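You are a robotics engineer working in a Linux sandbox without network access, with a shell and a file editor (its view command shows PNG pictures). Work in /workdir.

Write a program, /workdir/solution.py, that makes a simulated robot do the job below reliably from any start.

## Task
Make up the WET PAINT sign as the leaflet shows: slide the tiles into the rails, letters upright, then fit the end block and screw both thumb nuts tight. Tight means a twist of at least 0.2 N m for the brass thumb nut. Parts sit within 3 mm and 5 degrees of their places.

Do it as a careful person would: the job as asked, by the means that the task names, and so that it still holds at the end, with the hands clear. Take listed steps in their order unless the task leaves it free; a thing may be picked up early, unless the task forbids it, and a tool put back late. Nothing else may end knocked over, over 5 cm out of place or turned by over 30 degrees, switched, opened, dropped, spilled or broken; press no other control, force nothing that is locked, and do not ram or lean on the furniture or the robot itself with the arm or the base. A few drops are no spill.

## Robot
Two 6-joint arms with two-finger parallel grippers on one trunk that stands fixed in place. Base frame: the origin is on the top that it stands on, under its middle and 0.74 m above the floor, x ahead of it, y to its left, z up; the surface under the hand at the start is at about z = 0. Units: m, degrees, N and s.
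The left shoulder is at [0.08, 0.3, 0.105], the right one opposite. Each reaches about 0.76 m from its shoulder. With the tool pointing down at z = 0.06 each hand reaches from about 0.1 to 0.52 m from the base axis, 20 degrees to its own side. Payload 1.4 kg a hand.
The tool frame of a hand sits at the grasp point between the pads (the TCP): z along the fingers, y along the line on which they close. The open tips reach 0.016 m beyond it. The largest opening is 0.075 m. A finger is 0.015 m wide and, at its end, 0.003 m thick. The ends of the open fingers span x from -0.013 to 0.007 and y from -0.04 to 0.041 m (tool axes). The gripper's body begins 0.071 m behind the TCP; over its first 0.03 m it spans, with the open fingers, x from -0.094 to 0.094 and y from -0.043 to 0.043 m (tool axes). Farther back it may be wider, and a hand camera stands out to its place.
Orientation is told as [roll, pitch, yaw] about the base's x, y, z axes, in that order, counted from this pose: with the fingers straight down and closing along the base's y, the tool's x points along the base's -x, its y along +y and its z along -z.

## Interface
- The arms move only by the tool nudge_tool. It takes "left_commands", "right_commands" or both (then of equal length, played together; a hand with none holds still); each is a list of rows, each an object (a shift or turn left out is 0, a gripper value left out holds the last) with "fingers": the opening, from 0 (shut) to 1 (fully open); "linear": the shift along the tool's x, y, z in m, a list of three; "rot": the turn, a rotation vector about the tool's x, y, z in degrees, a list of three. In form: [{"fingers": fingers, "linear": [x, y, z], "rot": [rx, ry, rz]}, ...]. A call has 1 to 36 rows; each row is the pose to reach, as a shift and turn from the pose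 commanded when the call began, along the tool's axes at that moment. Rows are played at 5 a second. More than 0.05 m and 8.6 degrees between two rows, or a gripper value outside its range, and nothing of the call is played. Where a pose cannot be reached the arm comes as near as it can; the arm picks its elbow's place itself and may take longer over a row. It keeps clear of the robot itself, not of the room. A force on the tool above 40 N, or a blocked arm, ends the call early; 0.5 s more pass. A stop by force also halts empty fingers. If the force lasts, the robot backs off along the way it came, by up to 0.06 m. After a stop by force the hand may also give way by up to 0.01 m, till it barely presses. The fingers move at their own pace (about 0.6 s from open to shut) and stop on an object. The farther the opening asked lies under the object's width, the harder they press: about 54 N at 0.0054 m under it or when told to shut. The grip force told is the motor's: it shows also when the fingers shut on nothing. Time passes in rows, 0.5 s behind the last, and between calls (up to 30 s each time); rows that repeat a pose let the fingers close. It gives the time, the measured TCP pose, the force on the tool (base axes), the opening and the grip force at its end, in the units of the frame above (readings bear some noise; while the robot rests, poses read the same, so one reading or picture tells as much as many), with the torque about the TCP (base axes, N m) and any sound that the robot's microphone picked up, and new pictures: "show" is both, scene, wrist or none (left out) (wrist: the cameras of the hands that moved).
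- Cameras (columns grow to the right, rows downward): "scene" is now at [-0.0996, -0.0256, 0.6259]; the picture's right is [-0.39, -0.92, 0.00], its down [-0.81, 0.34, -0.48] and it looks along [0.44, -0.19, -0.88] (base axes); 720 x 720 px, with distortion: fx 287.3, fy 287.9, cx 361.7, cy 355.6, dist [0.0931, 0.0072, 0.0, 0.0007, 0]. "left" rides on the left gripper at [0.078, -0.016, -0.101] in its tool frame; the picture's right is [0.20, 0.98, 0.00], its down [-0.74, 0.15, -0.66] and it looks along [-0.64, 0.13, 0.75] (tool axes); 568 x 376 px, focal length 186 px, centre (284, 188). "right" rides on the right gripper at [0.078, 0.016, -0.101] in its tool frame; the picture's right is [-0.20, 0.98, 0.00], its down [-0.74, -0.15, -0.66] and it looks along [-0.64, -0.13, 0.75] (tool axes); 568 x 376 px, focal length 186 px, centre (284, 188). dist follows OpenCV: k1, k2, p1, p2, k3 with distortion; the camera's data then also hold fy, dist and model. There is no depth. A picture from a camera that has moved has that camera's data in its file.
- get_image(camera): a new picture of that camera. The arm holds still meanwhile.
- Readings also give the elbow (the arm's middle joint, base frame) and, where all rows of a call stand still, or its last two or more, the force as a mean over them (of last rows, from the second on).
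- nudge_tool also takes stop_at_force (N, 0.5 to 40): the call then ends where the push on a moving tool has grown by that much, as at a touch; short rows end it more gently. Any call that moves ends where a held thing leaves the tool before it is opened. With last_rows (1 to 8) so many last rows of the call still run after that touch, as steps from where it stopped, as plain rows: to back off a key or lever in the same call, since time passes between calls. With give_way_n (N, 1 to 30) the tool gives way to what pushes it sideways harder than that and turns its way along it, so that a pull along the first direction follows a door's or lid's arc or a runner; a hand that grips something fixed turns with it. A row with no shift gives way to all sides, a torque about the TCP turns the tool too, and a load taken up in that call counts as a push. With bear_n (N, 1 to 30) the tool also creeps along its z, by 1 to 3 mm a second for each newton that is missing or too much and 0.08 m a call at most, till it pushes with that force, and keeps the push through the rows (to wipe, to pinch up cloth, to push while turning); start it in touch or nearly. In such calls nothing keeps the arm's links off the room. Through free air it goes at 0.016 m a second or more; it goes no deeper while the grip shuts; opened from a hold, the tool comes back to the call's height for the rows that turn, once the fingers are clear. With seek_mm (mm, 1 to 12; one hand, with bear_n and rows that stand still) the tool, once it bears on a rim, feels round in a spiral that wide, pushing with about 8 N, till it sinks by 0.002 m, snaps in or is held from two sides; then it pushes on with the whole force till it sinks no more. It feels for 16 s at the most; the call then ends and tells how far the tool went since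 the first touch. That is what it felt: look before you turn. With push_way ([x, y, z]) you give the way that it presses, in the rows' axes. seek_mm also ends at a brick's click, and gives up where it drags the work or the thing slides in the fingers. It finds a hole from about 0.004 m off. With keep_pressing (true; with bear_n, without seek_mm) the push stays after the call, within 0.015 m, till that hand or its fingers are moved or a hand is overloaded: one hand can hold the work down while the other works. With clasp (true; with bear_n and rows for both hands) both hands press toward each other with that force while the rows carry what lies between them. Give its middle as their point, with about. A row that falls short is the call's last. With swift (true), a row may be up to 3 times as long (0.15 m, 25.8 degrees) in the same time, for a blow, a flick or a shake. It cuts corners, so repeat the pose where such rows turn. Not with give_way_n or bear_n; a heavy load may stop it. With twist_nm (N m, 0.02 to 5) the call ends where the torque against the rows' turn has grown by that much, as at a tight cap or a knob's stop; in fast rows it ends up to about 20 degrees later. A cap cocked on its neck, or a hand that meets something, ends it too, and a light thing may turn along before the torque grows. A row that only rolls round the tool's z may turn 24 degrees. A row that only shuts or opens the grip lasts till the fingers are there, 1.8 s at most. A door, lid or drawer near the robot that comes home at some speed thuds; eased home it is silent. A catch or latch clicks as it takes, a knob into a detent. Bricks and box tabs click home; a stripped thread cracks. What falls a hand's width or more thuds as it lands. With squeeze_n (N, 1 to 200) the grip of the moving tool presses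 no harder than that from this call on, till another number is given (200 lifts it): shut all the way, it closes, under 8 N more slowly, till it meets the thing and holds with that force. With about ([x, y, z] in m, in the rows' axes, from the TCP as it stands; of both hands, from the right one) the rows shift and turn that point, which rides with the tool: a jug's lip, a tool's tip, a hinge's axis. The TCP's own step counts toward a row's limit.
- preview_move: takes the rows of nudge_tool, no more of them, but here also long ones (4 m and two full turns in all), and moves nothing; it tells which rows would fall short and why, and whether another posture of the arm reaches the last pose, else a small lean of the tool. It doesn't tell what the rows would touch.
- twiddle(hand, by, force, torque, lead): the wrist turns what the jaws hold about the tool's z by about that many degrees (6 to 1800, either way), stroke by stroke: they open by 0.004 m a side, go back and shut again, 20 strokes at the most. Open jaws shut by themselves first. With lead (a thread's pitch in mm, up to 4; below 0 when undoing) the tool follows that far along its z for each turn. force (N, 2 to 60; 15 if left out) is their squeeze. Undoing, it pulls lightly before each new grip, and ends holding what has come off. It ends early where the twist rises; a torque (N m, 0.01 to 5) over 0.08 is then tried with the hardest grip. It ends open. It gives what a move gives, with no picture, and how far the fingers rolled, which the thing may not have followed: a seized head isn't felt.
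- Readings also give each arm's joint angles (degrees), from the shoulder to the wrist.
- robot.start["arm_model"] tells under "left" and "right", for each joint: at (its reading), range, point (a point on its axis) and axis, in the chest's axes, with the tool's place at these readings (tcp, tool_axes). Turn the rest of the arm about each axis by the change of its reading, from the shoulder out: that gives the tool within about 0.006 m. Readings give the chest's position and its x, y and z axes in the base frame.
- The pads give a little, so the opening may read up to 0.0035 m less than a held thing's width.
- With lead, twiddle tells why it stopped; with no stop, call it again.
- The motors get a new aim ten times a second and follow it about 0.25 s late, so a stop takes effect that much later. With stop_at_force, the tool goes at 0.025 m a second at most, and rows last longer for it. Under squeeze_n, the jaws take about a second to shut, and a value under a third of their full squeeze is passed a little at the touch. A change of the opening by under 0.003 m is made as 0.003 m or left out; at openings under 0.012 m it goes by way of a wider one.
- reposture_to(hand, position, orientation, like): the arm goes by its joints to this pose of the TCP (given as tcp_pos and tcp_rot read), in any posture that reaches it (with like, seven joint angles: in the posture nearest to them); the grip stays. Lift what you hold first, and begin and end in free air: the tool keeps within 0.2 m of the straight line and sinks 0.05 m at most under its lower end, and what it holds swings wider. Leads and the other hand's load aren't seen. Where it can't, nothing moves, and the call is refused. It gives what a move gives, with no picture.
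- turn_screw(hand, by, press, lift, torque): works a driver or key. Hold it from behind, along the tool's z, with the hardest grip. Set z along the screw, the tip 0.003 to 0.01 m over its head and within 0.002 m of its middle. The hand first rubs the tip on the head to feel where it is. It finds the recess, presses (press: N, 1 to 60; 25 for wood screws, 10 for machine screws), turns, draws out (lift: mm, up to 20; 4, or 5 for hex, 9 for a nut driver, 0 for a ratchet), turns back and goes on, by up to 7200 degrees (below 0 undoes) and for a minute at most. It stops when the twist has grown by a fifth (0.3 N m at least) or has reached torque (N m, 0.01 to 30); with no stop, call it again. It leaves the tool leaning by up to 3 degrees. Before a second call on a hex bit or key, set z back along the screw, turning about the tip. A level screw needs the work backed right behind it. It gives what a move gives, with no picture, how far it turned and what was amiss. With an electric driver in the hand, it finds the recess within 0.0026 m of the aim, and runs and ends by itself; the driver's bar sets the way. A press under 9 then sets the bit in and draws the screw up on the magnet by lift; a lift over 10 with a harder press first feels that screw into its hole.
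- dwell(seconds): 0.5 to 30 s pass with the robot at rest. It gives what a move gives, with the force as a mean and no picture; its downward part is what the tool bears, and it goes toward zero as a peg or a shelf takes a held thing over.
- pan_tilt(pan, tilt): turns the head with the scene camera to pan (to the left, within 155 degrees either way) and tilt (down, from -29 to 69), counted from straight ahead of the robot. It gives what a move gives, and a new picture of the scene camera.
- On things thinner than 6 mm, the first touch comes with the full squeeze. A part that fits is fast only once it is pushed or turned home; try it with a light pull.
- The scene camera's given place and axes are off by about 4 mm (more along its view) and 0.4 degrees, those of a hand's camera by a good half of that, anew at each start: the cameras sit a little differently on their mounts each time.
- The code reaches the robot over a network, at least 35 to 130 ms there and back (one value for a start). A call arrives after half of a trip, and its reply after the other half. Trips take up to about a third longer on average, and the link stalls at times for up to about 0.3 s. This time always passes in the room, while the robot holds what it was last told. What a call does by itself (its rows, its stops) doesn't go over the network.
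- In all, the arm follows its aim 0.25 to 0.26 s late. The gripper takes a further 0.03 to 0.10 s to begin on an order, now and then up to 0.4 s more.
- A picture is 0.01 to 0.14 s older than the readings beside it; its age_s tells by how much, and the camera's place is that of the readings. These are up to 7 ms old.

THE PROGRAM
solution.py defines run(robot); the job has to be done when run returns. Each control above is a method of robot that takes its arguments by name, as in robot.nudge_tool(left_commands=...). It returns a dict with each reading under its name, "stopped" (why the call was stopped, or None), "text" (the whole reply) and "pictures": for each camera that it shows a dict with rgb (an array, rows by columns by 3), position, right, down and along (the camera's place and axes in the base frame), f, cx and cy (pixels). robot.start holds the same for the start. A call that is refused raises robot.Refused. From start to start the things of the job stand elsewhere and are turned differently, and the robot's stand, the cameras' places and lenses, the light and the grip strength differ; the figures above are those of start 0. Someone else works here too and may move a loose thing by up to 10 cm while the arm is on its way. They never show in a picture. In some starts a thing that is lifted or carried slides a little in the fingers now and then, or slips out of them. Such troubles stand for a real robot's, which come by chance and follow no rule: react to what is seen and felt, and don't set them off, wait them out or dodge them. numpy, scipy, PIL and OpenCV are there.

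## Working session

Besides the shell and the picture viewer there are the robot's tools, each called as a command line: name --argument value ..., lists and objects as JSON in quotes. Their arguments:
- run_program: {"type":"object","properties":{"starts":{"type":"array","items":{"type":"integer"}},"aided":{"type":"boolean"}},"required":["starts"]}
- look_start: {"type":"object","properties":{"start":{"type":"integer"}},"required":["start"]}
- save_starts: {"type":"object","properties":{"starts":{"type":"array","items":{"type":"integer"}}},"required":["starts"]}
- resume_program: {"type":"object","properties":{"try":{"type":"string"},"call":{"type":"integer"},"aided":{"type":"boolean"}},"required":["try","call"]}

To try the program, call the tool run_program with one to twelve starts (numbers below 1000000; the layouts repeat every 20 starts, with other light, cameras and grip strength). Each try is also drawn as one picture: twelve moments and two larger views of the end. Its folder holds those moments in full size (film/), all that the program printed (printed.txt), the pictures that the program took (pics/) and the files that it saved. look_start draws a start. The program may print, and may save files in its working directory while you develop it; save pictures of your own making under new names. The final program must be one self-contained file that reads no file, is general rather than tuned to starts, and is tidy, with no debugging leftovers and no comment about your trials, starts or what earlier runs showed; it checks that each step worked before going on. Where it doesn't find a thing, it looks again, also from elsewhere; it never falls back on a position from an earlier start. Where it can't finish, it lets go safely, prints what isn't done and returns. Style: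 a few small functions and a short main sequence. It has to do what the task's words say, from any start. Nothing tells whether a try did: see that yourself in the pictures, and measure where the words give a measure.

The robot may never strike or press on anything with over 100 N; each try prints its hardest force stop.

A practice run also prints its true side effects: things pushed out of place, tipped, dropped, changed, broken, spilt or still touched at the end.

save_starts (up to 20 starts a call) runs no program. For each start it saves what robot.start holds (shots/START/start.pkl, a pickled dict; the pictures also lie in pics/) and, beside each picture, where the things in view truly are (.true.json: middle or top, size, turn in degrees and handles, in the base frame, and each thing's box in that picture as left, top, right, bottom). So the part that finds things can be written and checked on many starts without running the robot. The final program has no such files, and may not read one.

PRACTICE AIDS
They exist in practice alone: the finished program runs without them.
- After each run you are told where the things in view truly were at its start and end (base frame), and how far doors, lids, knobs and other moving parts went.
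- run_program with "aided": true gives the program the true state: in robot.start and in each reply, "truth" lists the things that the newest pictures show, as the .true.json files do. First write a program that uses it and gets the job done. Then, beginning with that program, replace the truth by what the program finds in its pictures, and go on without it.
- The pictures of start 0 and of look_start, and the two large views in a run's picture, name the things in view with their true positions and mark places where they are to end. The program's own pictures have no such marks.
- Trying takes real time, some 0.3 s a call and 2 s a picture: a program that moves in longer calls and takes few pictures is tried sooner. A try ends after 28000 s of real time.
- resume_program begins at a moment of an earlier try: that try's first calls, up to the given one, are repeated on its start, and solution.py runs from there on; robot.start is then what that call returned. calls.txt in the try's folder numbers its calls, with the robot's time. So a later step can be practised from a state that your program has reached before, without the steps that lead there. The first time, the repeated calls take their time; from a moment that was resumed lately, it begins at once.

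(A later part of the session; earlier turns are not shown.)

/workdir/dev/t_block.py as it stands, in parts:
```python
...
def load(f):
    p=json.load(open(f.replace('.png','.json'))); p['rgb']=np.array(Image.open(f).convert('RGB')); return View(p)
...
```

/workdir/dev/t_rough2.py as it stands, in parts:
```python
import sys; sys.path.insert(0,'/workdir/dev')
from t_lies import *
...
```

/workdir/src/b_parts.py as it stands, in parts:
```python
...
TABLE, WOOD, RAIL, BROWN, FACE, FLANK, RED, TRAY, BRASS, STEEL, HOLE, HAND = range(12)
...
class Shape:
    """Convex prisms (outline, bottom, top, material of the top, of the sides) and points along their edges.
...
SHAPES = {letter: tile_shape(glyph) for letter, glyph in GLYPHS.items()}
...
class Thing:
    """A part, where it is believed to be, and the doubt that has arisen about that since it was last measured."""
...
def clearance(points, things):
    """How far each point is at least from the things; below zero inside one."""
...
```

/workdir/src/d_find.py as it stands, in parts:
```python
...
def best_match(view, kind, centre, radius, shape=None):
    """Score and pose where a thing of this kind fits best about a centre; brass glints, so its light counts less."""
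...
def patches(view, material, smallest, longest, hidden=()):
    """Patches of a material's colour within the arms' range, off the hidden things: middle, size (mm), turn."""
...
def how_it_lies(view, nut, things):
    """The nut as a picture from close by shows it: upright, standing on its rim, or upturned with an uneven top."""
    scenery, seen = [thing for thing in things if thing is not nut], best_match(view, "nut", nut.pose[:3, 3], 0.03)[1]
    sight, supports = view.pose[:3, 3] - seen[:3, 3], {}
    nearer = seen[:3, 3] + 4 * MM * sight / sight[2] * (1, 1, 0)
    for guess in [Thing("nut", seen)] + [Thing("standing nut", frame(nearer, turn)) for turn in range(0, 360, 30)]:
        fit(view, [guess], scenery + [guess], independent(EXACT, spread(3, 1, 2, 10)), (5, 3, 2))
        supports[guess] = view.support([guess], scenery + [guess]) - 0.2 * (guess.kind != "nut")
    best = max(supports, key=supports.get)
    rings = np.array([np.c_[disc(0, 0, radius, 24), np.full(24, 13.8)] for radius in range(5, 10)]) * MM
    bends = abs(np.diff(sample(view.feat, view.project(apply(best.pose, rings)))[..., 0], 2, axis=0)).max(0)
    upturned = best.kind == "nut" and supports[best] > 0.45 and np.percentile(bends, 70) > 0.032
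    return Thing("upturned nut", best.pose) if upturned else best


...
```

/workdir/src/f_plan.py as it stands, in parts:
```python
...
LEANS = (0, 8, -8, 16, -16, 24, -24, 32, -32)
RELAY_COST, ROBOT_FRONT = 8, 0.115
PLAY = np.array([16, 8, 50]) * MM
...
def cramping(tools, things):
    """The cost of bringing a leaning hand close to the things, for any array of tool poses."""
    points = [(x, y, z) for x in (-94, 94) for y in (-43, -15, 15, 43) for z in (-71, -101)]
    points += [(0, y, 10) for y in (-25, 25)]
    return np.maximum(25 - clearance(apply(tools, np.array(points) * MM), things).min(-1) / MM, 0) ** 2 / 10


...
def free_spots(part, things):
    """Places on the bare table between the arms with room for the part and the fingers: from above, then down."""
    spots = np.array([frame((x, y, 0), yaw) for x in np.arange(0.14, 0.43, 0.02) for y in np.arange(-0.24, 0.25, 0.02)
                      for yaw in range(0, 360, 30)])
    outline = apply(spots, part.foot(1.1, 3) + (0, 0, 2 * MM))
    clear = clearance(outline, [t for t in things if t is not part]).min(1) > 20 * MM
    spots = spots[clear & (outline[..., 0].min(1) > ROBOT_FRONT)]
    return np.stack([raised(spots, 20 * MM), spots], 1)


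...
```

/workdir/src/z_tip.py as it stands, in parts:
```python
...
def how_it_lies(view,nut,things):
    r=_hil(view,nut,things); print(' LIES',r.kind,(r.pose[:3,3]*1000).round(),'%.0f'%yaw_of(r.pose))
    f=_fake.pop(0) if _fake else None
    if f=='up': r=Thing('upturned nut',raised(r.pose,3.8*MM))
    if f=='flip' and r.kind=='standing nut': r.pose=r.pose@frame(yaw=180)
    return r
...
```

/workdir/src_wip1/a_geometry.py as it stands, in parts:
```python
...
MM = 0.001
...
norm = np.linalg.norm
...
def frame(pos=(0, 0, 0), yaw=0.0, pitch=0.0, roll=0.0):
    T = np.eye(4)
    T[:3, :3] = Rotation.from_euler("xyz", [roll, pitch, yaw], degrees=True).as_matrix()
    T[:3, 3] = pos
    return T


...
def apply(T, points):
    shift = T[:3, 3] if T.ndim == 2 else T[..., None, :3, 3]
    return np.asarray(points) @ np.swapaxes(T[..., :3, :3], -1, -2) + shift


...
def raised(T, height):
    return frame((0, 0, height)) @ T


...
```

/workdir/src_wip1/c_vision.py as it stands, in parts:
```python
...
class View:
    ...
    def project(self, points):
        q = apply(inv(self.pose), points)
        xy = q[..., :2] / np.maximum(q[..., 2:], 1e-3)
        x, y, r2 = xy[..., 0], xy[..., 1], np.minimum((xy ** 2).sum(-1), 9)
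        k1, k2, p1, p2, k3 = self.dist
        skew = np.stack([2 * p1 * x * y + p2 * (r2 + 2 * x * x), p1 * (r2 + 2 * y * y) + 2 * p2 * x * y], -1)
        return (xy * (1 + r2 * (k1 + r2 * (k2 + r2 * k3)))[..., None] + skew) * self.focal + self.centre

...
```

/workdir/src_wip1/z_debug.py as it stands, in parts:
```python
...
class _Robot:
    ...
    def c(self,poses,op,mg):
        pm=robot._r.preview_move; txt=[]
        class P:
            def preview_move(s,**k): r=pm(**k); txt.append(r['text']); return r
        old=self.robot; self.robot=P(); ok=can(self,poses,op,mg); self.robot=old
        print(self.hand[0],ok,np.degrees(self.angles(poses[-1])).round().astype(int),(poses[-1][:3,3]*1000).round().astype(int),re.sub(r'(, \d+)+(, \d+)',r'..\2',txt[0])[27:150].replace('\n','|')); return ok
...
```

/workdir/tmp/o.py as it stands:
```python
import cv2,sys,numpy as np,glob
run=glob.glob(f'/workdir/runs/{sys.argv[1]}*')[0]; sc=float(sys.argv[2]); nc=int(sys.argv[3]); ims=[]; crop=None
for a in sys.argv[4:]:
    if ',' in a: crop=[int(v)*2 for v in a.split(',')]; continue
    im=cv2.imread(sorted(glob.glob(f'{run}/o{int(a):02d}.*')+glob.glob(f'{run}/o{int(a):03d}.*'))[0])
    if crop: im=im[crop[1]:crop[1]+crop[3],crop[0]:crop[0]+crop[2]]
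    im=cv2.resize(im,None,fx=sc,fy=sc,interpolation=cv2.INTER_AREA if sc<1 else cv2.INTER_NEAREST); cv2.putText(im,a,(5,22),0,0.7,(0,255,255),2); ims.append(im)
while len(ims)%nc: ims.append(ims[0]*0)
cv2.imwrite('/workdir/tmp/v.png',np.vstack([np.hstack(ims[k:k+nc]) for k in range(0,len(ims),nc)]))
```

run_program --starts '[524,525,529,533,536]'

```text
start 524: the program ran to its end; ended at 273 s after 108 calls; force stops 0; side effects: none; picture: runs/048_start524/film.png
truly, at the start (base frame, m): railed sign board middle [0.393, -0.105, 0.019], turned 87.0 degrees; diamond tile middle [0.418, 0.169, 0.011], turned -85.0 degrees; letter w tile middle [0.438, -0.38, 0.011], turned -89.0 degrees; letter e tile middle [0.325, 0.252, 0.011], turned -85.0 degrees; letter t tile middle [0.247, 0.155, 0.011], turned -85.0 degrees; diamond tile middle [0.354, -0.457, 0.011], turned -89.0 degrees; letter p tile middle [0.239, 0.244, 0.011], turned -85.0 degrees; letter a tile middle [0.44, -0.455, 0.011], turned -89.0 degrees; letter i tile middle [0.411, 0.259, 0.011], turned -85.0 degrees; letter n tile middle [0.333, 0.162, 0.011], turned -85.0 degrees; letter t tile middle [0.352, -0.382, 0.011], turned -89.0 degrees; end block middle [0.386, -0.533, 0.01], turned -89.0 degrees; brass thumb nut middle [0.247, -0.275, 0.007], turned -129.0 degrees; tile tray middle [0.329, 0.207, 0.007], turned -85.0 degrees; end block tray middle [0.354, -0.46, 0.007], turned -89.0 degrees; wet paint sign leaflet middle [0.623, -0.082, 0.133], turned -90.0 degrees
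truly, at the end (base frame, m): railed sign board middle [0.393, -0.105, 0.019], turned 87.0 degrees; diamond tile middle [0.418, 0.169, 0.011], turned -85.0 degrees; letter w tile middle [0.438, -0.38, 0.011], turned -89.0 degrees; letter e tile middle [0.325, 0.252, 0.011], turned -85.0 degrees; letter t tile middle [0.247, 0.155, 0.011], turned -85.0 degrees; diamond tile middle [0.354, -0.457, 0.011], turned -89.0 degrees; letter p tile middle [0.239, 0.244, 0.011], turned -85.0 degrees; letter a tile middle [0.44, -0.455, 0.011], turned -89.0 degrees; letter i tile middle [0.411, 0.259, 0.011], turned -85.0 degrees; letter n tile middle [0.333, 0.162, 0.011], turned -85.0 degrees; letter t tile middle [0.352, -0.382, 0.011], turned -89.0 degrees; end block middle [0.386, -0.533, 0.01], turned -89.0 degrees; brass thumb nut middle [0.276, -0.319, 0.007], turned -129.0 degrees; brass thumb nut middle [0.153, -0.347, 0.007], turned 37.0 degrees; orange t-shirt middle [0.297, -0.74, 0.035], its own corners (two of the hem, then the upper outer ends) [[0.216, -0.735, 0.002], [0.292, -0.717, 0.001], [0.313, -0.838, 0.001], [0.236, -0.667, 0.003]], the middle of its top edge [0.389, -0.793, 0.002], 17% lying open; end block tray middle [0.354, -0.46, 0.007], turned -89.0 degrees

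start 525: the program ran to its end; ended at 270 s after 109 calls; force stops 0; side effects: none; picture: runs/048_start525/film.png
truly, at the start (base frame, m): railed sign board middle [0.32, -0.156, 0.019], turned -94.0 degrees; diamond tile middle [0.423, 0.16, 0.011], turned -88.0 degrees; letter w tile middle [0.469, -0.461, 0.011], turned -87.0 degrees; letter e tile middle [0.334, 0.247, 0.011], turned -88.0 degrees; letter t tile middle [0.251, 0.153, 0.011], turned -88.0 degrees; diamond tile middle [0.387, -0.54, 0.011], turned -87.0 degrees; letter p tile middle [0.248, 0.243, 0.011], turned -88.0 degrees; letter a tile middle [0.473, -0.535, 0.011], turned -87.0 degrees; letter i tile middle [0.419, 0.25, 0.011], turned -88.0 degrees; letter n tile middle [0.337, 0.157, 0.011], turned -88.0 degrees; letter t tile middle [0.383, -0.465, 0.011], turned -87.0 degrees; end block middle [0.42, -0.615, 0.01], turned -87.0 degrees; brass thumb nut middle [0.302, -0.492, 0.011], turned 51.0 degrees; brass thumb nut middle [0.307, -0.357, 0.007], turned -93.0 degrees; tile tray middle [0.335, 0.202, 0.007], turned -88.0 degrees; end block tray middle [0.387, -0.543, 0.007], turned -87.0 degrees
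truly, at the end (base frame, m): railed sign board middle [0.32, -0.156, 0.019], turned -94.0 degrees; diamond tile middle [0.423, 0.16, 0.011], turned -88.0 degrees; letter w tile middle [0.469, -0.461, 0.011], turned -87.0 degrees; letter e tile middle [0.334, 0.247, 0.011], turned -88.0 degrees; letter t tile middle [0.251, 0.153, 0.011], turned -88.0 degrees; diamond tile middle [0.387, -0.54, 0.011], turned -87.0 degrees; letter p tile middle [0.248, 0.243, 0.011], turned -88.0 degrees; letter a tile middle [0.473, -0.535, 0.011], turned -87.0 degrees; letter i tile middle [0.419, 0.25, 0.011], turned -88.0 degrees; letter n tile middle [0.337, 0.157, 0.011], turned -88.0 degrees; letter t tile middle [0.383, -0.465, 0.011], turned -87.0 degrees; end block middle [0.42, -0.615, 0.01], turned -87.0 degrees; brass thumb nut middle [0.302, -0.492, 0.011], turned 51.0 degrees; brass thumb nut middle [0.255, -0.341, 0.007], turned -94.0 degrees; orange t-shirt middle [0.297, -0.79, 0.035], its own corners (two of the hem, then the upper outer ends) [[0.216, -0.785, 0.002], [0.292, -0.767, 0.001], [0.313, -0.888, 0.001], [0.236, -0.717, 0.003]], the middle of its top edge [0.389, -0.843, 0.002], 17% lying open; end block tray middle [0.387, -0.543, 0.007], turned -87.0 degrees

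start 529: the program ran to its end; ended at 445 s after 203 calls; force stops 0; side effects: none; picture: runs/048_start529/film.png
truly, at the start (base frame, m): railed sign board middle [0.279, 0.121, 0.019], turned -5.0 degrees; diamond tile middle [0.437, 0.405, 0.011], turned -81.0 degrees; letter w tile middle [0.465, -0.187, 0.011], turned -85.0 degrees; letter e tile middle [0.338, 0.481, 0.011], turned -81.0 degrees; letter t tile middle [0.267, 0.379, 0.011], turned -81.0 degrees; diamond tile middle [0.386, -0.269, 0.011], turned -85.0 degrees; letter p tile middle [0.253, 0.467, 0.011], turned -81.0 degrees; letter a tile middle [0.471, -0.262, 0.011], turned -85.0 degrees; letter i tile middle [0.423, 0.494, 0.011], turned -81.0 degrees; letter n tile middle [0.352, 0.392, 0.011], turned -81.0 degrees; letter t tile middle [0.38, -0.194, 0.011], turned -85.0 degrees; end block middle [0.421, -0.343, 0.01], turned -85.0 degrees; brass thumb nut middle [0.267, -0.191, 0.011], turned -125.0 degrees; brass thumb nut middle [0.12, -0.132, 0.007], turned -35.0 degrees; end block tray middle [0.386, -0.272, 0.007], turned -85.0 degrees; tile tray middle [0.345, 0.436, 0.007], turned -81.0 degrees
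truly, at the end (base frame, m): railed sign board middle [0.279, 0.121, 0.019], turned -5.0 degrees; diamond tile middle [0.437, 0.405, 0.011], turned -81.0 degrees; letter w tile middle [0.465, -0.187, 0.011], turned -85.0 degrees; letter e tile middle [0.338, 0.481, 0.011], turned -81.0 degrees; letter t tile middle [0.267, 0.379, 0.011], turned -81.0 degrees; diamond tile middle [0.386, -0.269, 0.011], turned -85.0 degrees; letter p tile middle [0.253, 0.467, 0.011], turned -81.0 degrees; letter a tile middle [0.471, -0.262, 0.011], turned -85.0 degrees; letter i tile middle [0.423, 0.494, 0.011], turned -81.0 degrees; letter n tile middle [0.352, 0.392, 0.011], turned -81.0 degrees; letter t tile middle [0.38, -0.194, 0.011], turned -85.0 degrees; end block middle [0.422, -0.343, 0.01], turned -85.0 degrees; brass thumb nut middle [0.329, -0.07, 0.007], turned -76.0 degrees; brass thumb nut middle [0.12, -0.132, 0.007], turned -35.0 degrees; orange t-shirt middle [0.297, -0.54, 0.035], its own corners (two of the hem, then the upper outer ends) [[0.216, -0.535, 0.002], [0.292, -0.517, 0.001], [0.313, -0.638, 0.001], [0.236, -0.467, 0.003]], the middle of its top edge [0.389, -0.593, 0.002], 17% lying open; tile tray middle [0.345, 0.436, 0.007], turned -81.0 degrees

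start 533: the program ran to its end; ended at 428 s after 192 calls; force stops 0; side effects: none; picture: runs/048_start533/film.png
truly, at the start (base frame, m): railed sign board middle [0.352, -0.094, 0.019], turned -88.0 degrees; diamond tile middle [0.452, 0.188, 0.011], turned -92.0 degrees; letter w tile middle [0.449, -0.359, 0.011], turned -98.0 degrees; letter e tile middle [0.369, 0.281, 0.011], turned -92.0 degrees; letter t tile middle [0.28, 0.194, 0.011], turned -92.0 degrees; diamond tile middle [0.353, -0.421, 0.011], turned -98.0 degrees; letter p tile middle [0.283, 0.284, 0.011], turned -92.0 degrees; letter a tile middle [0.439, -0.433, 0.011], turned -98.0 degrees; letter i tile middle [0.455, 0.278, 0.011], turned -92.0 degrees; letter n tile middle [0.366, 0.191, 0.011], turned -92.0 degrees; letter t tile middle [0.364, -0.347, 0.011], turned -98.0 degrees; end block middle [0.372, -0.502, 0.01], turned -98.0 degrees; brass thumb nut middle [0.191, -0.237, 0.007], turned 44.0 degrees; brass thumb nut middle [0.264, -0.411, 0.011], turned 82.0 degrees; tile tray middle [0.368, 0.236, 0.007], turned -92.0 degrees; end block tray middle [0.353, -0.424, 0.007], turned -98.0 degrees
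truly, at the end (base frame, m): railed sign board middle [0.352, -0.094, 0.019], turned -88.0 degrees; diamond tile middle [0.452, 0.188, 0.011], turned -92.0 degrees; letter w tile middle [0.449, -0.359, 0.011], turned -98.0 degrees; letter e tile middle [0.369, 0.281, 0.011], turned -92.0 degrees; letter t tile middle [0.28, 0.194, 0.011], turned -92.0 degrees; diamond tile middle [0.353, -0.421, 0.011], turned -98.0 degrees; letter p tile middle [0.283, 0.284, 0.011], turned -92.0 degrees; letter a tile middle [0.439, -0.433, 0.011], turned -98.0 degrees; letter i tile middle [0.455, 0.278, 0.011], turned -92.0 degrees; letter n tile middle [0.366, 0.191, 0.011], turned -92.0 degrees; letter t tile middle [0.364, -0.347, 0.011], turned -98.0 degrees; end block middle [0.372, -0.502, 0.01], turned -98.0 degrees; brass thumb nut middle [0.162, 0.167, 0.007], turned -116.0 degrees; brass thumb nut middle [0.264, -0.411, 0.011], turned 82.0 degrees; orange t-shirt middle [0.297, -0.74, 0.035], its own corners (two of the hem, then the upper outer ends) [[0.216, -0.735, 0.002], [0.292, -0.717, 0.001], [0.313, -0.838, 0.001], [0.236, -0.667, 0.003]], the middle of its top edge [0.389, -0.793, 0.002], 17% lying open; end block tray middle [0.353, -0.424, 0.007], turned -98.0 degrees

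start 536: the program ran to its end; ended at 286 s after 100 calls; force stops 0; side effects: none; picture: runs/048_start536/film.png
truly, at the start (base frame, m): railed sign board middle [0.254, 0.107, 0.019], turned 6.0 degrees; diamond tile middle [0.395, 0.39, 0.011], turned -98.0 degrees; letter w tile middle [0.408, -0.219, 0.011], turned -91.0 degrees; letter e tile middle [0.322, 0.491, 0.011], turned -98.0 degrees; diamond tile middle [0.321, -0.293, 0.011], turned -91.0 degrees; letter p tile middle [0.236, 0.502, 0.011], turned -98.0 degrees; letter a tile middle [0.407, -0.294, 0.011], turned -91.0 degrees; letter i tile middle [0.407, 0.479, 0.011], turned -98.0 degrees; letter n tile middle [0.31, 0.402, 0.011], turned -98.0 degrees; letter t tile middle [0.322, -0.218, 0.011], turned -91.0 degrees; end block middle [0.35, -0.37, 0.01], turned -91.0 degrees; brass thumb nut middle [0.256, -0.228, 0.011], turned 74.0 degrees; brass thumb nut middle [0.096, -0.106, 0.007], turned -44.0 degrees; end block tray middle [0.321, -0.296, 0.007], turned -91.0 degrees; tile tray middle [0.316, 0.446, 0.007], turned -98.0 degrees; orange t-shirt middle [0.297, -0.54, 0.035], its own corners (two of the hem, then the upper outer ends) [[0.216, -0.535, 0.002], [0.292, -0.517, 0.001], [0.313, -0.638, 0.001], [0.236, -0.467, 0.003]], the middle of its top edge [0.389, -0.593, 0.002], 17% lying open
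truly, at the end (base frame, m): railed sign board middle [0.254, 0.107, 0.019], turned 6.0 degrees; diamond tile middle [0.395, 0.39, 0.011], turned -98.0 degrees; letter w tile middle [0.408, -0.219, 0.011], turned -91.0 degrees; letter e tile middle [0.322, 0.491, 0.011], turned -98.0 degrees; letter t tile middle [0.224, 0.413, 0.011], turned -98.0 degrees; diamond tile middle [0.321, -0.293, 0.011], turned -91.0 degrees; letter p tile middle [0.236, 0.502, 0.011], turned -98.0 degrees; letter a tile middle [0.407, -0.294, 0.011], turned -91.0 degrees; letter i tile middle [0.407, 0.479, 0.011], turned -98.0 degrees; letter n tile middle [0.31, 0.402, 0.011], turned -98.0 degrees; letter t tile middle [0.322, -0.218, 0.011], turned -91.0 degrees; end block middle [0.35, -0.37, 0.01], turned -91.0 degrees; brass thumb nut middle [0.256, -0.228, 0.011], turned 74.0 degrees; brass thumb nut middle [0.133, -0.171, 0.007], turned -45.0 degrees; orange t-shirt middle [0.297, -0.54, 0.035], its own corners (two of the hem, then the upper outer ends) [[0.216, -0.535, 0.002], [0.292, -0.517, 0.001], [0.313, -0.638, 0.001], [0.236, -0.467, 0.003]], the middle of its top edge [0.389, -0.593, 0.002], 17% lying open; tile tray middle [0.316, 0.446, 0.007], turned -98.0 degrees
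```

```bash
cd /workdir && for d in runs/048_start*; do echo "---- $d"; grep "LIES\|^fake\|^real\|!!\|FAIL\|Trace\|Error\|END" $d/out.txt | grep -v forced| cut -c1-150; done
```

```text
---- runs/048_start524
 LIES nut [ 244. -275.   -0.] 178
 L12 c49 r FAIL[-0.1  0.  -0.  -0.   0.   0. ] board:0.03 T:0.02 N:0.50 held [0. 0. 0. 0. 0. 0.] 0.48
fake up: the upturned nut sits badly in the hand
 L13 c53 r FAIL[0. 0. 0. 0. 0. 0.] A:0.44 held [0. 0. 0. 0. 0. 0.] 0.32
 LIES nut [ 264. -308.   -0.] -180
 LIES nut [ 273. -319.   -0.] -179
 LIES nut [ 273. -319.   -0.] 179
END t=273 calls 108 real 233
---- runs/048_start525
 LIES nut [ 315. -363.   -0.] -180
fake up: something is in the way of the upturned nut
 LIES nut [ 322. -367.    0.] -180
 LIES nut [ 263. -347.    0.] 180
 LIES nut [ 263. -347.    0.] 180
END t=270 calls 109 real 227
---- runs/048_start529
 LIES nut [ 258. -196.    4.] -180
 LIES standing nut [260. -30.  -0.] -122
 LIES upturned nut [293. -24.  -0.] 172
real: it was a fallen, upturned nut
 LIES standing nut [247. -23.  -0.] 60
real: it was a fallen, standing nut
 LIES nut [320. -63.  -0.] 180
END t=445 calls 203 real 294
---- runs/048_start533
 LIES nut [ 197. -241.    0.] 179
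 LIES standing nut [ 204. -125.    0.] -180
 LIES upturned nut [204.  12.  -0.] 177
real: it was a fallen, upturned nut
 LIES standing nut [181. 191.   0.] -0
real: it was a fallen, standing nut
 LIES nut [167. 163.   0.] -180
END t=428 calls 192 real 304
---- runs/048_start536
 LIES nut [ 130. -109.   -0.] -180
 L10 c41 l FAIL[-0.3  0.2  0.2  0.   0.   0.1] nut:0.06
fake up: the upturned nut is not where it was
 LIES nut [ 131. -162.    0.] -178
 LIES nut [ 135. -163.    0.] -179
 LIES nut [ 135. -163.   -0.] -180
END t=286 calls 100 real 225
```

```bash
cd /workdir && sed -n '12,24p' runs/048_start525/out.txt | cut -c1-170; python3 tmp/o.py 048_start524 0.45 3 10 11 12; cp tmp/v.png tmp/a.png; python3 tmp/o.py 048_start525 0.45 3 11 12 13; cp tmp/v.png tmp/b.png; python3 tmp/o.py 048_start536 0.45 3 9 10 12; python3 -c "
from PIL import Image; import numpy as np
Image.fromarray(np.vstack([np.array(Image.open('/workdir/tmp/%s.png'%n)) for n in 'abv'])).save('/workdir/tmp/v.png')"
```

```text
fake up: forced
 S8 board[326, -159, 0]:0.88 tray:0.85 tray:0.70 *:1.00 A:0.98 T:0.99 W:0.92 T:1.00 N:1.00 *:0.98 P:0.99 E:1.00 I:0.99 nut[314, -364, 0]:0.71 nut[310, -502, 4]:0.70 block
 plan nut [ 314. -364.    0.] right turn 180 lean 0 op 42 9 calls 6
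 L9 c35 r [-0.1 -1.1 -0.1  0.2  0.  -0.1] board:0.55 block:0.04
 LIES nut [ 315. -363.   -0.] -180
 L10 c38 r [ 0.1 -1.3 -1.  -0.2 -0.1 -0.1] A:0.35 *:0.06 >upturned nut:0.79
 L11 c40 r [ 0.4  0.6 -0.1 -0.   0.   0.1] A:0.44 >upturned nut:0.70
 L12 c48 r [ 1.1 -0.1 -0.6 -0.1 -0.  -0. ] board:0.49 held [-1.4  2.3 -1.1 -0.6  0.   0.8] 0.57
fake up: something is in the way of the upturned nut
 L13 c53 r [ 0.4 -0.4 -0.3 -0.  -0.  -0. ] A:0.40 nut:0.54 held [ 3.8 -1.2 -2.9 -0.  -0.   0. ] 0.46
 S14 board[328, -161, 0]:0.58 tray:0.85 tray:0.85 *:1.00 A:0.98 T:1.00 W:0.98 T:0.97 N:1.00 *:0.99 P:1.00 E:0.96 I:1.00 nut[320, -363, 0]:0.71 nut[310, -500, 4]:0.70 bloc
 plan nut [ 320. -363.    0.] right turn -150 lean 0 op 42 7 calls 6
 L15 c72 r [ 0.3  0.1  0.5  0.1 -0.1  0. ] A:0.05 *:0.49
```

View /workdir/tmp/v.png

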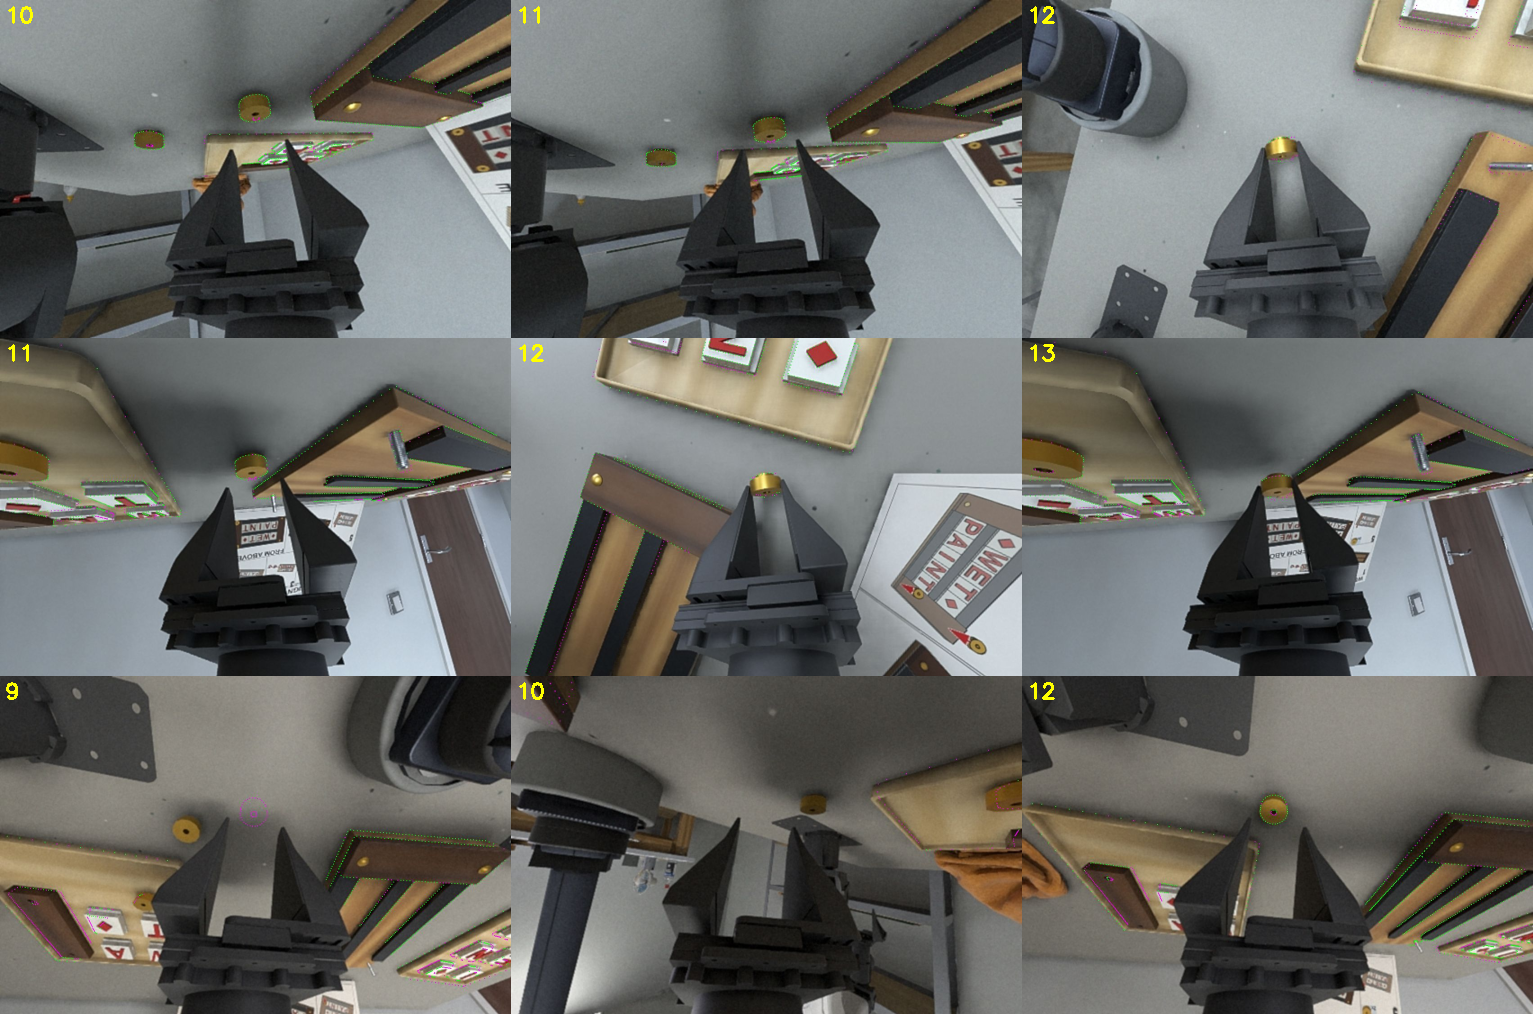

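```bash
cd /workdir && python3 - <<'E'
def sub(f,a,b):
    s=open(f).read(); assert s.count(a)==1,(f,a,s.count(a)); open(f,'w').write(s.replace(a,b))
sub('src/f_plan.py','''    """The cost of bringing a leaning hand close to the things, for any array of tool poses."""
    points = [(x, y, z) for x in (-94, 94) for y in (-43, -15, 15, 43) for z in (-71, -101)]
    points += [(0, y, 10) for y in (-25, 25)]
    return np.maximum(25 - clearance(apply(tools, np.array(points) * MM), things).min(-1) / MM, 0) ** 2 / 10
''','''    """The cost of bringing a leaning hand close to the things or far out, for any array of tool poses."""
    body = list(itertools.product((-94, 94), (-43, -15, 15, 43), (-71, -101)))
    points = apply(tools, np.array(body + [(0, -25, 10), (0, 25, 10)]) * MM)
    gap = np.minimum(clearance(points, things), FAR_OUT - points[..., 0]).min(-1)
    return np.maximum(25 - gap / MM, 0) ** 2 / 10
''')
sub('src/f_plan.py','RELAY_COST, ROBOT_FRONT = 8, 0.115','RELAY_COST, ROBOT_FRONT, FAR_OUT = 8, 0.115, 0.43')
sub('src/f_plan.py','np.arange(0.14, 0.43, 0.02) for y in np.arange(-0.24, 0.25, 0.02)\n                      for yaw','np.arange(0.14, FAR_OUT, 0.02)\n                      for y in np.arange(-0.24, 0.25, 0.02) for yaw')
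sub('src/d_find.py','''    upturned = best.kind == "nut" and supports[best] > 0.45 and np.percentile(bends, 70) > 0.032
    return Thing("upturned nut", best.pose) if upturned else best
''','''    if best.kind == "nut":
        return Thing("upturned nut", best.pose) if supports[best] > 0.45 and np.percentile(bends, 70) > 0.032 else nut
    return best if supports[best] > 0.3 else nut
''')
sub('src/z_tip.py',"if f=='up': r=Thing('upturned nut',raised(r.pose,3.8*MM))","if f=='up': r=Thing('upturned nut',raised(r.pose,3.8*MM)); r.shape=Shape(SHAPES['nut'].prisms,lying=frame((0,0,-3.8*MM)))")
E
./mk.sh z_debug.py z_tip.py
```

```text
1732 solution.py
```

run_program --starts '[524,525,536,527,530,538]'

```text
start 524: the program ran to its end; ended at 427 s after 187 calls; force stops 0; side effects: none; picture: runs/049_start524/film.png
truly, at the start (base frame, m): railed sign board middle [0.393, -0.105, 0.019], turned 87.0 degrees; diamond tile middle [0.418, 0.169, 0.011], turned -85.0 degrees; letter w tile middle [0.438, -0.38, 0.011], turned -89.0 degrees; letter e tile middle [0.325, 0.252, 0.011], turned -85.0 degrees; letter t tile middle [0.247, 0.155, 0.011], turned -85.0 degrees; diamond tile middle [0.354, -0.457, 0.011], turned -89.0 degrees; letter p tile middle [0.239, 0.244, 0.011], turned -85.0 degrees; letter a tile middle [0.44, -0.455, 0.011], turned -89.0 degrees; letter i tile middle [0.411, 0.259, 0.011], turned -85.0 degrees; letter n tile middle [0.333, 0.162, 0.011], turned -85.0 degrees; letter t tile middle [0.352, -0.382, 0.011], turned -89.0 degrees; end block middle [0.386, -0.533, 0.01], turned -89.0 degrees; brass thumb nut middle [0.247, -0.275, 0.007], turned -129.0 degrees; tile tray middle [0.329, 0.207, 0.007],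 turned -85.0 degrees; end block tray middle [0.354, -0.46, 0.007], turned -89.0 degrees; wet paint sign leaflet middle [0.623, -0.082, 0.133], turned -90.0 degrees
truly, at the end (base frame, m): railed sign board middle [0.393, -0.105, 0.019], turned 87.0 degrees; diamond tile middle [0.418, 0.169, 0.011], turned -85.0 degrees; letter w tile middle [0.438, -0.38, 0.011], turned -89.0 degrees; letter e tile middle [0.325, 0.252, 0.011], turned -85.0 degrees; letter t tile middle [0.247, 0.155, 0.011], turned -85.0 degrees; diamond tile middle [0.354, -0.457, 0.011], turned -89.0 degrees; letter p tile middle [0.239, 0.244, 0.011], turned -85.0 degrees; letter a tile middle [0.44, -0.455, 0.011], turned -89.0 degrees; letter i tile middle [0.411, 0.259, 0.011], turned -85.0 degrees; letter n tile middle [0.333, 0.162, 0.011], turned -85.0 degrees; letter t tile middle [0.352, -0.382, 0.011], turned -89.0 degrees; end block middle [0.386, -0.533, 0.01], turned -89.0 degrees; brass thumb nut middle [0.162, 0.002, 0.007], turned 20.0 degrees; brass thumb nut middle [0.153, -0.347, 0.007], turned 37.0 degrees; orange t-shirt middle [0.297, -0.74, 0.035], its own corners (two of the hem, then the upper outer ends) [[0.216, -0.735, 0.002], [0.292, -0.717, 0.001], [0.313, -0.838, 0.001], [0.236, -0.667, 0.003]], the middle of its top edge [0.389, -0.793, 0.002], 17% lying open; end block tray middle [0.354, -0.46, 0.007], turned -89.0 degrees

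start 525: the program ran to its end; ended at 474 s after 215 calls; force stops 0; side effects: none; picture: runs/049_start525/film.png
truly, at the start (base frame, m): railed sign board middle [0.32, -0.156, 0.019], turned -94.0 degrees; diamond tile middle [0.423, 0.16, 0.011], turned -88.0 degrees; letter w tile middle [0.469, -0.461, 0.011], turned -87.0 degrees; letter e tile middle [0.334, 0.247, 0.011], turned -88.0 degrees; letter t tile middle [0.251, 0.153, 0.011], turned -88.0 degrees; diamond tile middle [0.387, -0.54, 0.011], turned -87.0 degrees; letter p tile middle [0.248, 0.243, 0.011], turned -88.0 degrees; letter a tile middle [0.473, -0.535, 0.011], turned -87.0 degrees; letter i tile middle [0.419, 0.25, 0.011], turned -88.0 degrees; letter n tile middle [0.337, 0.157, 0.011], turned -88.0 degrees; letter t tile middle [0.383, -0.465, 0.011], turned -87.0 degrees; end block middle [0.42, -0.615, 0.01], turned -87.0 degrees; brass thumb nut middle [0.302, -0.492, 0.011], turned 51.0 degrees; brass thumb nut middle [0.307, -0.357, 0.007], turned -93.0 degrees; tile tray middle [0.335, 0.202, 0.007], turned -88.0 degrees; end block tray middle [0.387, -0.543, 0.007], turned -87.0 degrees
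truly, at the end (base frame, m): railed sign board middle [0.321, -0.156, 0.019], turned -94.0 degrees; diamond tile middle [0.423, 0.16, 0.011], turned -88.0 degrees; letter w tile middle [0.469, -0.461, 0.011], turned -87.0 degrees; letter e tile middle [0.334, 0.247, 0.011], turned -88.0 degrees; letter t tile middle [0.251, 0.153, 0.011], turned -88.0 degrees; diamond tile middle [0.387, -0.54, 0.011], turned -87.0 degrees; letter p tile middle [0.248, 0.243, 0.011], turned -88.0 degrees; letter a tile middle [0.473, -0.535, 0.011], turned -87.0 degrees; letter i tile middle [0.419, 0.25, 0.011], turned -88.0 degrees; letter n tile middle [0.337, 0.157, 0.011], turned -88.0 degrees; letter t tile middle [0.383, -0.465, 0.011], turned -87.0 degrees; end block middle [0.42, -0.615, 0.01], turned -87.0 degrees; brass thumb nut middle [0.302, -0.492, 0.011], turned 51.0 degrees; brass thumb nut middle [0.145, 0.123, 0.007], turned -77.0 degrees; orange t-shirt middle [0.297, -0.79, 0.035], its own corners (two of the hem, then the upper outer ends) [[0.216, -0.785, 0.002], [0.292, -0.767, 0.001], [0.313, -0.888, 0.001], [0.236, -0.717, 0.003]], the middle of its top edge [0.389, -0.843, 0.002], 17% lying open; end block tray middle [0.387, -0.543, 0.007], turned -87.0 degrees

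start 536: the program ran to its end; ended at 468 s after 171 calls; force stops 0; side effects: none; picture: runs/049_start536/film.png
truly, at the start (base frame, m): railed sign board middle [0.254, 0.107, 0.019], turned 6.0 degrees; diamond tile middle [0.395, 0.39, 0.011], turned -98.0 degrees; letter w tile middle [0.408, -0.219, 0.011], turned -91.0 degrees; letter e tile middle [0.322, 0.491, 0.011], turned -98.0 degrees; diamond tile middle [0.321, -0.293, 0.011], turned -91.0 degrees; letter p tile middle [0.236, 0.502, 0.011], turned -98.0 degrees; letter a tile middle [0.407, -0.294, 0.011], turned -91.0 degrees; letter i tile middle [0.407, 0.479, 0.011], turned -98.0 degrees; letter n tile middle [0.31, 0.402, 0.011], turned -98.0 degrees; letter t tile middle [0.322, -0.218, 0.011], turned -91.0 degrees; end block middle [0.35, -0.37, 0.01], turned -91.0 degrees; brass thumb nut middle [0.256, -0.228, 0.011], turned 74.0 degrees; brass thumb nut middle [0.096, -0.106, 0.007], turned -44.0 degrees; end block tray middle [0.321, -0.296, 0.007], turned -91.0 degrees; tile tray middle [0.316, 0.446, 0.007], turned -98.0 degrees; orange t-shirt middle [0.297, -0.54, 0.035], its own corners (two of the hem, then the upper outer ends) [[0.216, -0.535, 0.002], [0.292, -0.517, 0.001], [0.313, -0.638, 0.001], [0.236, -0.467, 0.003]], the middle of its top edge [0.389, -0.593, 0.002], 17% lying open
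truly, at the end (base frame, m): railed sign board middle [0.254, 0.107, 0.019], turned 6.0 degrees; diamond tile middle [0.395, 0.39, 0.011], turned -98.0 degrees; letter w tile middle [0.408, -0.219, 0.011], turned -91.0 degrees; letter e tile middle [0.322, 0.491, 0.011], turned -98.0 degrees; letter t tile middle [0.224, 0.413, 0.011], turned -98.0 degrees; diamond tile middle [0.321, -0.293, 0.011], turned -91.0 degrees; letter p tile middle [0.236, 0.502, 0.011], turned -98.0 degrees; letter a tile middle [0.407, -0.294, 0.011], turned -91.0 degrees; letter i tile middle [0.407, 0.479, 0.011], turned -98.0 degrees; letter n tile middle [0.31, 0.402, 0.011], turned -98.0 degrees; letter t tile middle [0.322, -0.218, 0.011], turned -91.0 degrees; end block middle [0.35, -0.37, 0.01], turned -91.0 degrees; brass thumb nut middle [0.256, -0.228, 0.011], turned 74.0 degrees; brass thumb nut middle [0.243, -0.038, 0.014], turned 60.0 degrees; orange t-shirt middle [0.297, -0.54, 0.035], its own corners (two of the hem, then the upper outer ends) [[0.216, -0.535, 0.002], [0.292, -0.517, 0.001], [0.313, -0.638, 0.001], [0.236, -0.467, 0.003]], the middle of its top edge [0.389, -0.593, 0.002], 17% lying open; tile tray middle [0.316, 0.446, 0.007], turned -98.0 degrees

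start 527: the program ran to its end; ended at 434 s after 195 calls; force stops 0; side effects: none; picture: runs/049_start527/film.png
truly, at the start (base frame, m): railed sign board middle [0.253, -0.006, 0.019], turned -161.0 degrees; diamond tile middle [0.35, 0.264, 0.011], turned -94.0 degrees; letter w tile middle [0.378, -0.375, 0.011], turned -95.0 degrees; letter e tile middle [0.27, 0.359, 0.011], turned -94.0 degrees; letter t tile middle [0.179, 0.275, 0.011], turned -94.0 degrees; diamond tile middle [0.286, -0.442, 0.011], turned -95.0 degrees; letter p tile middle [0.184, 0.365, 0.011], turned -94.0 degrees; letter a tile middle [0.371, -0.449, 0.011], turned -95.0 degrees; letter i tile middle [0.356, 0.354, 0.011], turned -94.0 degrees; letter n tile middle [0.264, 0.27, 0.011], turned -94.0 degrees; letter t tile middle [0.293, -0.367, 0.011], turned -95.0 degrees; end block middle [0.309, -0.521, 0.01], turned -95.0 degrees; brass thumb nut middle [0.206, -0.232, 0.007], turned -95.0 degrees; tile tray middle [0.267, 0.314, 0.007], turned -94.0 degrees; wet paint sign leaflet middle [0.554, -0.183, 0.133], turned -91.0 degrees; end block tray middle [0.286, -0.445, 0.007], turned -95.0 degrees
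truly, at the end (base frame, m): railed sign board middle [0.253, -0.006, 0.019], turned -161.0 degrees; diamond tile middle [0.35, 0.264, 0.011], turned -94.0 degrees; letter w tile middle [0.378, -0.375, 0.011], turned -95.0 degrees; letter e tile middle [0.27, 0.359, 0.011], turned -94.0 degrees; letter t tile middle [0.179, 0.275, 0.011], turned -94.0 degrees; diamond tile middle [0.286, -0.442, 0.011], turned -95.0 degrees; letter p tile middle [0.184, 0.365, 0.011], turned -94.0 degrees; letter a tile middle [0.371, -0.449, 0.011], turned -95.0 degrees; letter i tile middle [0.356, 0.354, 0.011], turned -94.0 degrees; letter n tile middle [0.264, 0.27, 0.011], turned -94.0 degrees; letter t tile middle [0.293, -0.367, 0.011], turned -95.0 degrees; end block middle [0.309, -0.521, 0.01], turned -95.0 degrees; brass thumb nut middle [0.222, -0.402, 0.011], turned -60.0 degrees; brass thumb nut middle [0.201, -0.211, 0.007], turned 59.0 degrees; orange t-shirt middle [0.247, -0.69, 0.035], its own corners (two of the hem, then the upper outer ends) [[0.166, -0.685, 0.002], [0.242, -0.667, 0.001], [0.263, -0.788, 0.001], [0.186, -0.617, 0.003]], the middle of its top edge [0.339, -0.743, 0.002], 17% lying open; end block tray middle [0.286, -0.445, 0.007], turned -95.0 degrees

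start 530: the program ran to its end; ended at 322 s after 129 calls; force stops 0; side effects: none; picture: runs/049_start530/film.png
truly, at the start (base frame, m): railed sign board middle [0.261, 0.027, 0.019], turned -21.0 degrees; diamond tile middle [0.424, 0.315, 0.011], turned -87.0 degrees; letter w tile middle [0.429, -0.275, 0.011], turned -90.0 degrees; letter e tile middle [0.333, 0.4, 0.011], turned -87.0 degrees; letter t tile middle [0.252, 0.305, 0.011], turned -87.0 degrees; diamond tile middle [0.343, -0.35, 0.011], turned -90.0 degrees; letter p tile middle [0.247, 0.395, 0.011], turned -87.0 degrees; letter a tile middle [0.429, -0.35, 0.011], turned -90.0 degrees; letter i tile middle [0.419, 0.405, 0.011], turned -87.0 degrees; letter n tile middle [0.338, 0.31, 0.011], turned -87.0 degrees; letter t tile middle [0.343, -0.275, 0.011], turned -90.0 degrees; end block middle [0.372, -0.427, 0.01], turned -90.0 degrees; brass thumb nut middle [0.152, -0.161, 0.007], turned -83.0 degrees; brass thumb nut middle [0.189, -0.243, 0.007], turned 166.0 degrees; tile tray middle [0.335, 0.355, 0.007], turned -87.0 degrees; end block tray middle [0.343, -0.353, 0.007], turned -90.0 degrees
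truly, at the end (base frame, m): railed sign board middle [0.261, 0.027, 0.019], turned -21.0 degrees; diamond tile middle [0.424, 0.315, 0.011], turned -87.0 degrees; letter w tile middle [0.429, -0.275, 0.011], turned -90.0 degrees; letter e tile middle [0.333, 0.4, 0.011], turned -87.0 degrees; letter t tile middle [0.252, 0.305, 0.011], turned -87.0 degrees; diamond tile middle [0.343, -0.35, 0.011], turned -90.0 degrees; letter p tile middle [0.247, 0.395, 0.011], turned -87.0 degrees; letter a tile middle [0.429, -0.35, 0.011], turned -90.0 degrees; letter i tile middle [0.419, 0.405, 0.011], turned -87.0 degrees; letter n tile middle [0.338, 0.31, 0.011], turned -87.0 degrees; letter t tile middle [0.343, -0.275, 0.011], turned -90.0 degrees; end block middle [0.372, -0.427, 0.01], turned -90.0 degrees; brass thumb nut middle [0.21, -0.108, 0.007], turned -139.0 degrees; brass thumb nut middle [0.189, -0.243, 0.007], turned 166.0 degrees; orange t-shirt middle [0.297, -0.64, 0.035], its own corners (two of the hem, then the upper outer ends) [[0.216, -0.635, 0.002], [0.292, -0.617, 0.001], [0.313, -0.738, 0.001], [0.236, -0.567, 0.003]], the middle of its top edge [0.389, -0.693, 0.002], 17% lying open; tile tray middle [0.335, 0.355, 0.007], turned -87.0 degrees

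start 538: the program ran to its end; ended at 265 s after 85 calls; force stops 0; side effects: none; picture: runs/049_start538/film.png
truly, at the start (base frame, m): railed sign board middle [0.304, -0.09, 0.019], turned -177.0 degrees; diamond tile middle [0.431, 0.143, 0.011], turned -101.0 degrees; letter w tile middle [0.396, -0.355, 0.011], turned -86.0 degrees; letter e tile middle [0.363, 0.248, 0.011], turned -101.0 degrees; letter t tile middle [0.262, 0.175, 0.011], turned -101.0 degrees; diamond tile middle [0.316, -0.436, 0.011], turned -86.0 degrees; letter p tile middle [0.279, 0.264, 0.011], turned -101.0 degrees; letter a tile middle [0.402, -0.429, 0.011], turned -86.0 degrees; letter i tile middle [0.448, 0.231, 0.011], turned -101.0 degrees; letter n tile middle [0.346, 0.159, 0.011], turned -101.0 degrees; letter t tile middle [0.31, -0.361, 0.011], turned -86.0 degrees; end block middle [0.352, -0.51, 0.01], turned -86.0 degrees; brass thumb nut middle [0.198, -0.237, 0.007], turned -118.0 degrees; tile tray middle [0.355, 0.203, 0.007], turned -101.0 degrees; end block tray middle [0.316, -0.439, 0.007], turned -86.0 degrees; wet paint sign leaflet middle [0.629, -0.146, 0.133], turned -91.0 degrees
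truly, at the end (base frame, m): railed sign board middle [0.304, -0.09, 0.019], turned -177.0 degrees; diamond tile middle [0.431, 0.143, 0.011], turned -101.0 degrees; letter w tile middle [0.396, -0.355, 0.011], turned -86.0 degrees; letter e tile middle [0.363, 0.248, 0.011], turned -101.0 degrees; letter t tile middle [0.262, 0.175, 0.011], turned -101.0 degrees; diamond tile middle [0.316, -0.436, 0.011], turned -86.0 degrees; letter p tile middle [0.279, 0.264, 0.011], turned -101.0 degrees; letter a tile middle [0.402, -0.429, 0.011], turned -86.0 degrees; letter i tile middle [0.448, 0.231, 0.011], turned -101.0 degrees; letter n tile middle [0.346, 0.159, 0.011], turned -101.0 degrees; letter t tile middle [0.31, -0.361, 0.011], turned -86.0 degrees; end block middle [0.352, -0.51, 0.01], turned -86.0 degrees; brass thumb nut middle [0.213, -0.244, 0.013], turned -90.0 degrees; brass thumb nut middle [0.227, -0.46, 0.011], turned -85.0 degrees; orange t-shirt middle [0.297, -0.74, 0.035], its own corners (two of the hem, then the upper outer ends) [[0.216, -0.735, 0.002], [0.292, -0.717, 0.001], [0.313, -0.838, 0.001], [0.236, -0.667, 0.003]], the middle of its top edge [0.389, -0.793, 0.002], 17% lying open; end block tray middle [0.316, -0.439, 0.007], turned -86.0 degrees
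```

```bash
cd /workdir; for d in runs/049_start*; do echo "---- $d"; grep "LIES\|^fake\|^real\|!!\|FAIL\|Trace\|Error\|END" $d/out.txt | grep -v forced| cut -c1-150; done
```

```text
---- runs/049_start524
 LIES nut [ 244. -275.   -0.] -180
 LIES standing nut [164.  -1.  -0.] -149
 LIES upturned nut [151.  -0.  -0.] -175
real: it was a fallen, upturned nut
 LIES standing nut [157. -10.  -0.] 27
real: it was a fallen, standing nut
 LIES nut [158.   1.   0.] -180
END t=426 calls 187 real 359
---- runs/049_start525
 LIES nut [ 315. -363.    0.] 180
 LIES standing nut [ 189. -223.    0.] 173
 LIES upturned nut [147. 123.  -0.] 177
real: it was a fallen, upturned nut
 LIES standing nut [ 176. -225.   -0.] -3
real: it was a fallen, standing nut
 LIES nut [150. 121.   0.] 180
END t=474 calls 215 real 372
---- runs/049_start527
 LIES nut [ 203. -233.    0.] -180
 LIES standing nut [ 320. -126.   -0.] 180
 LIES upturned nut [ 190. -212.   -0.] -177
real: it was a fallen, upturned nut
 LIES standing nut [ 321. -125.   -0.] 2
real: it was a fallen, standing nut
 LIES nut [ 198. -210.   -0.] -180
END t=434 calls 195 real 359
---- runs/049_start530
 LIES nut [ 158. -163.    0.] -180
 LIES standing nut [ 253. -130.   -0.] -61
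 LIES nut [ 216. -112.    0.] -180
END t=322 calls 129 real 263
---- runs/049_start536
 LIES nut [ 98. -97.   0.] -180
 LIES standing nut [ 247. -115.   -0.] -61
 LIES upturned nut [254. -22.  -0.] 175
real: it was a fallen, upturned nut
real: nut lost
real: nut lost
real: nut lost
real: nut lost
real: nut lost
Traceback (most recent call last):
END t=468 calls 171 real 382
---- runs/049_start538
 LIES nut [ 193. -234.    0.] 180
fake flip: nut lost
fake flip: nut lost
fake flip: nut lost
fake flip: nut lost
fake flip: nut lost
fake flip: nut lost
Traceback (most recent call last):
END t=265 calls 85 real 289
```

```bash
cd /workdir && grep -B1 LIES runs/049_start530/out.txt | cut -c1-100; cat > dev/t_stand.py <<'E'
import sys; sys.path.insert(0,'/workdir/dev')
from t_block import *
ims=[]
for r,true in (('049_start536',(.243,-.038)),('049_start538',(.213,-.244))):
    for f in sorted(glob.glob(f'/workdir/runs/{r}/pics/*scene.png'),key=num)[-3:]:
        v=load(f); near=[(m,s) for m,s,_ in patches(v,BRASS,30,70) if norm(m[:2]-true)<.04]
        print(r,[(np.round(s).tolist(),'%.2f'%best_match(v,'nut',m,22*MM)[0]) for m,s in near])
        x,y=v.project(np.array([*true,.013])).round().astype(int); ims.append(cv2.resize(v.rgb[y-25:y+25,x-25:x+25],None,fx=5,fy=5,interpolation=cv2.INTER_CUBIC))
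Image.fromarray(np.hstack(ims).clip(0,255).astype(np.uint8)).save('/workdir/tmp/a.png')
E
python3 dev/t_stand.py; python3 tmp/o.py 049_start530 0.66 2 14 19; python3 -c "
from PIL import Image
a,b=Image.open('/workdir/tmp/a.png'),Image.open('/workdir/tmp/v.png'); c=Image.new('RGB',(max(a.width,b.width),a.height+b.height)); c.paste(a,(0,0)); c.paste(b,(0,a.height)); c.save('/workdir/tmp/v.png')"
```

```text
 L9 c37 l [-0.2 -0.6 -2.3  0.3  0.4 -0. ] N:0.35 *:0.36
 LIES nut [ 158. -163.    0.] -180
--
 L14 c80 l [ 0.9 -0.1  0.2  0.   0.1  0.1] N:0.54 nut:0.39 nut:0.54
 LIES standing nut [ 253. -130.   -0.] -61
--
 L19 c121 l [ 0.1 -0.2 -0.1 -0.  -0.1 -0. ] *:0.40 I:0.51
 LIES nut [ 216. -112.    0.] -180
049_start536 [([17.0, 13.0], '0.89')]
049_start536 [([16.0, 14.0], '0.89')]
049_start536 [([16.0, 14.0], '0.89')]
049_start538 [([18.0, 14.0], '0.88')]
049_start538 [([18.0, 16.0], '0.89')]
049_start538 [([18.0, 16.0], '0.89')]
```

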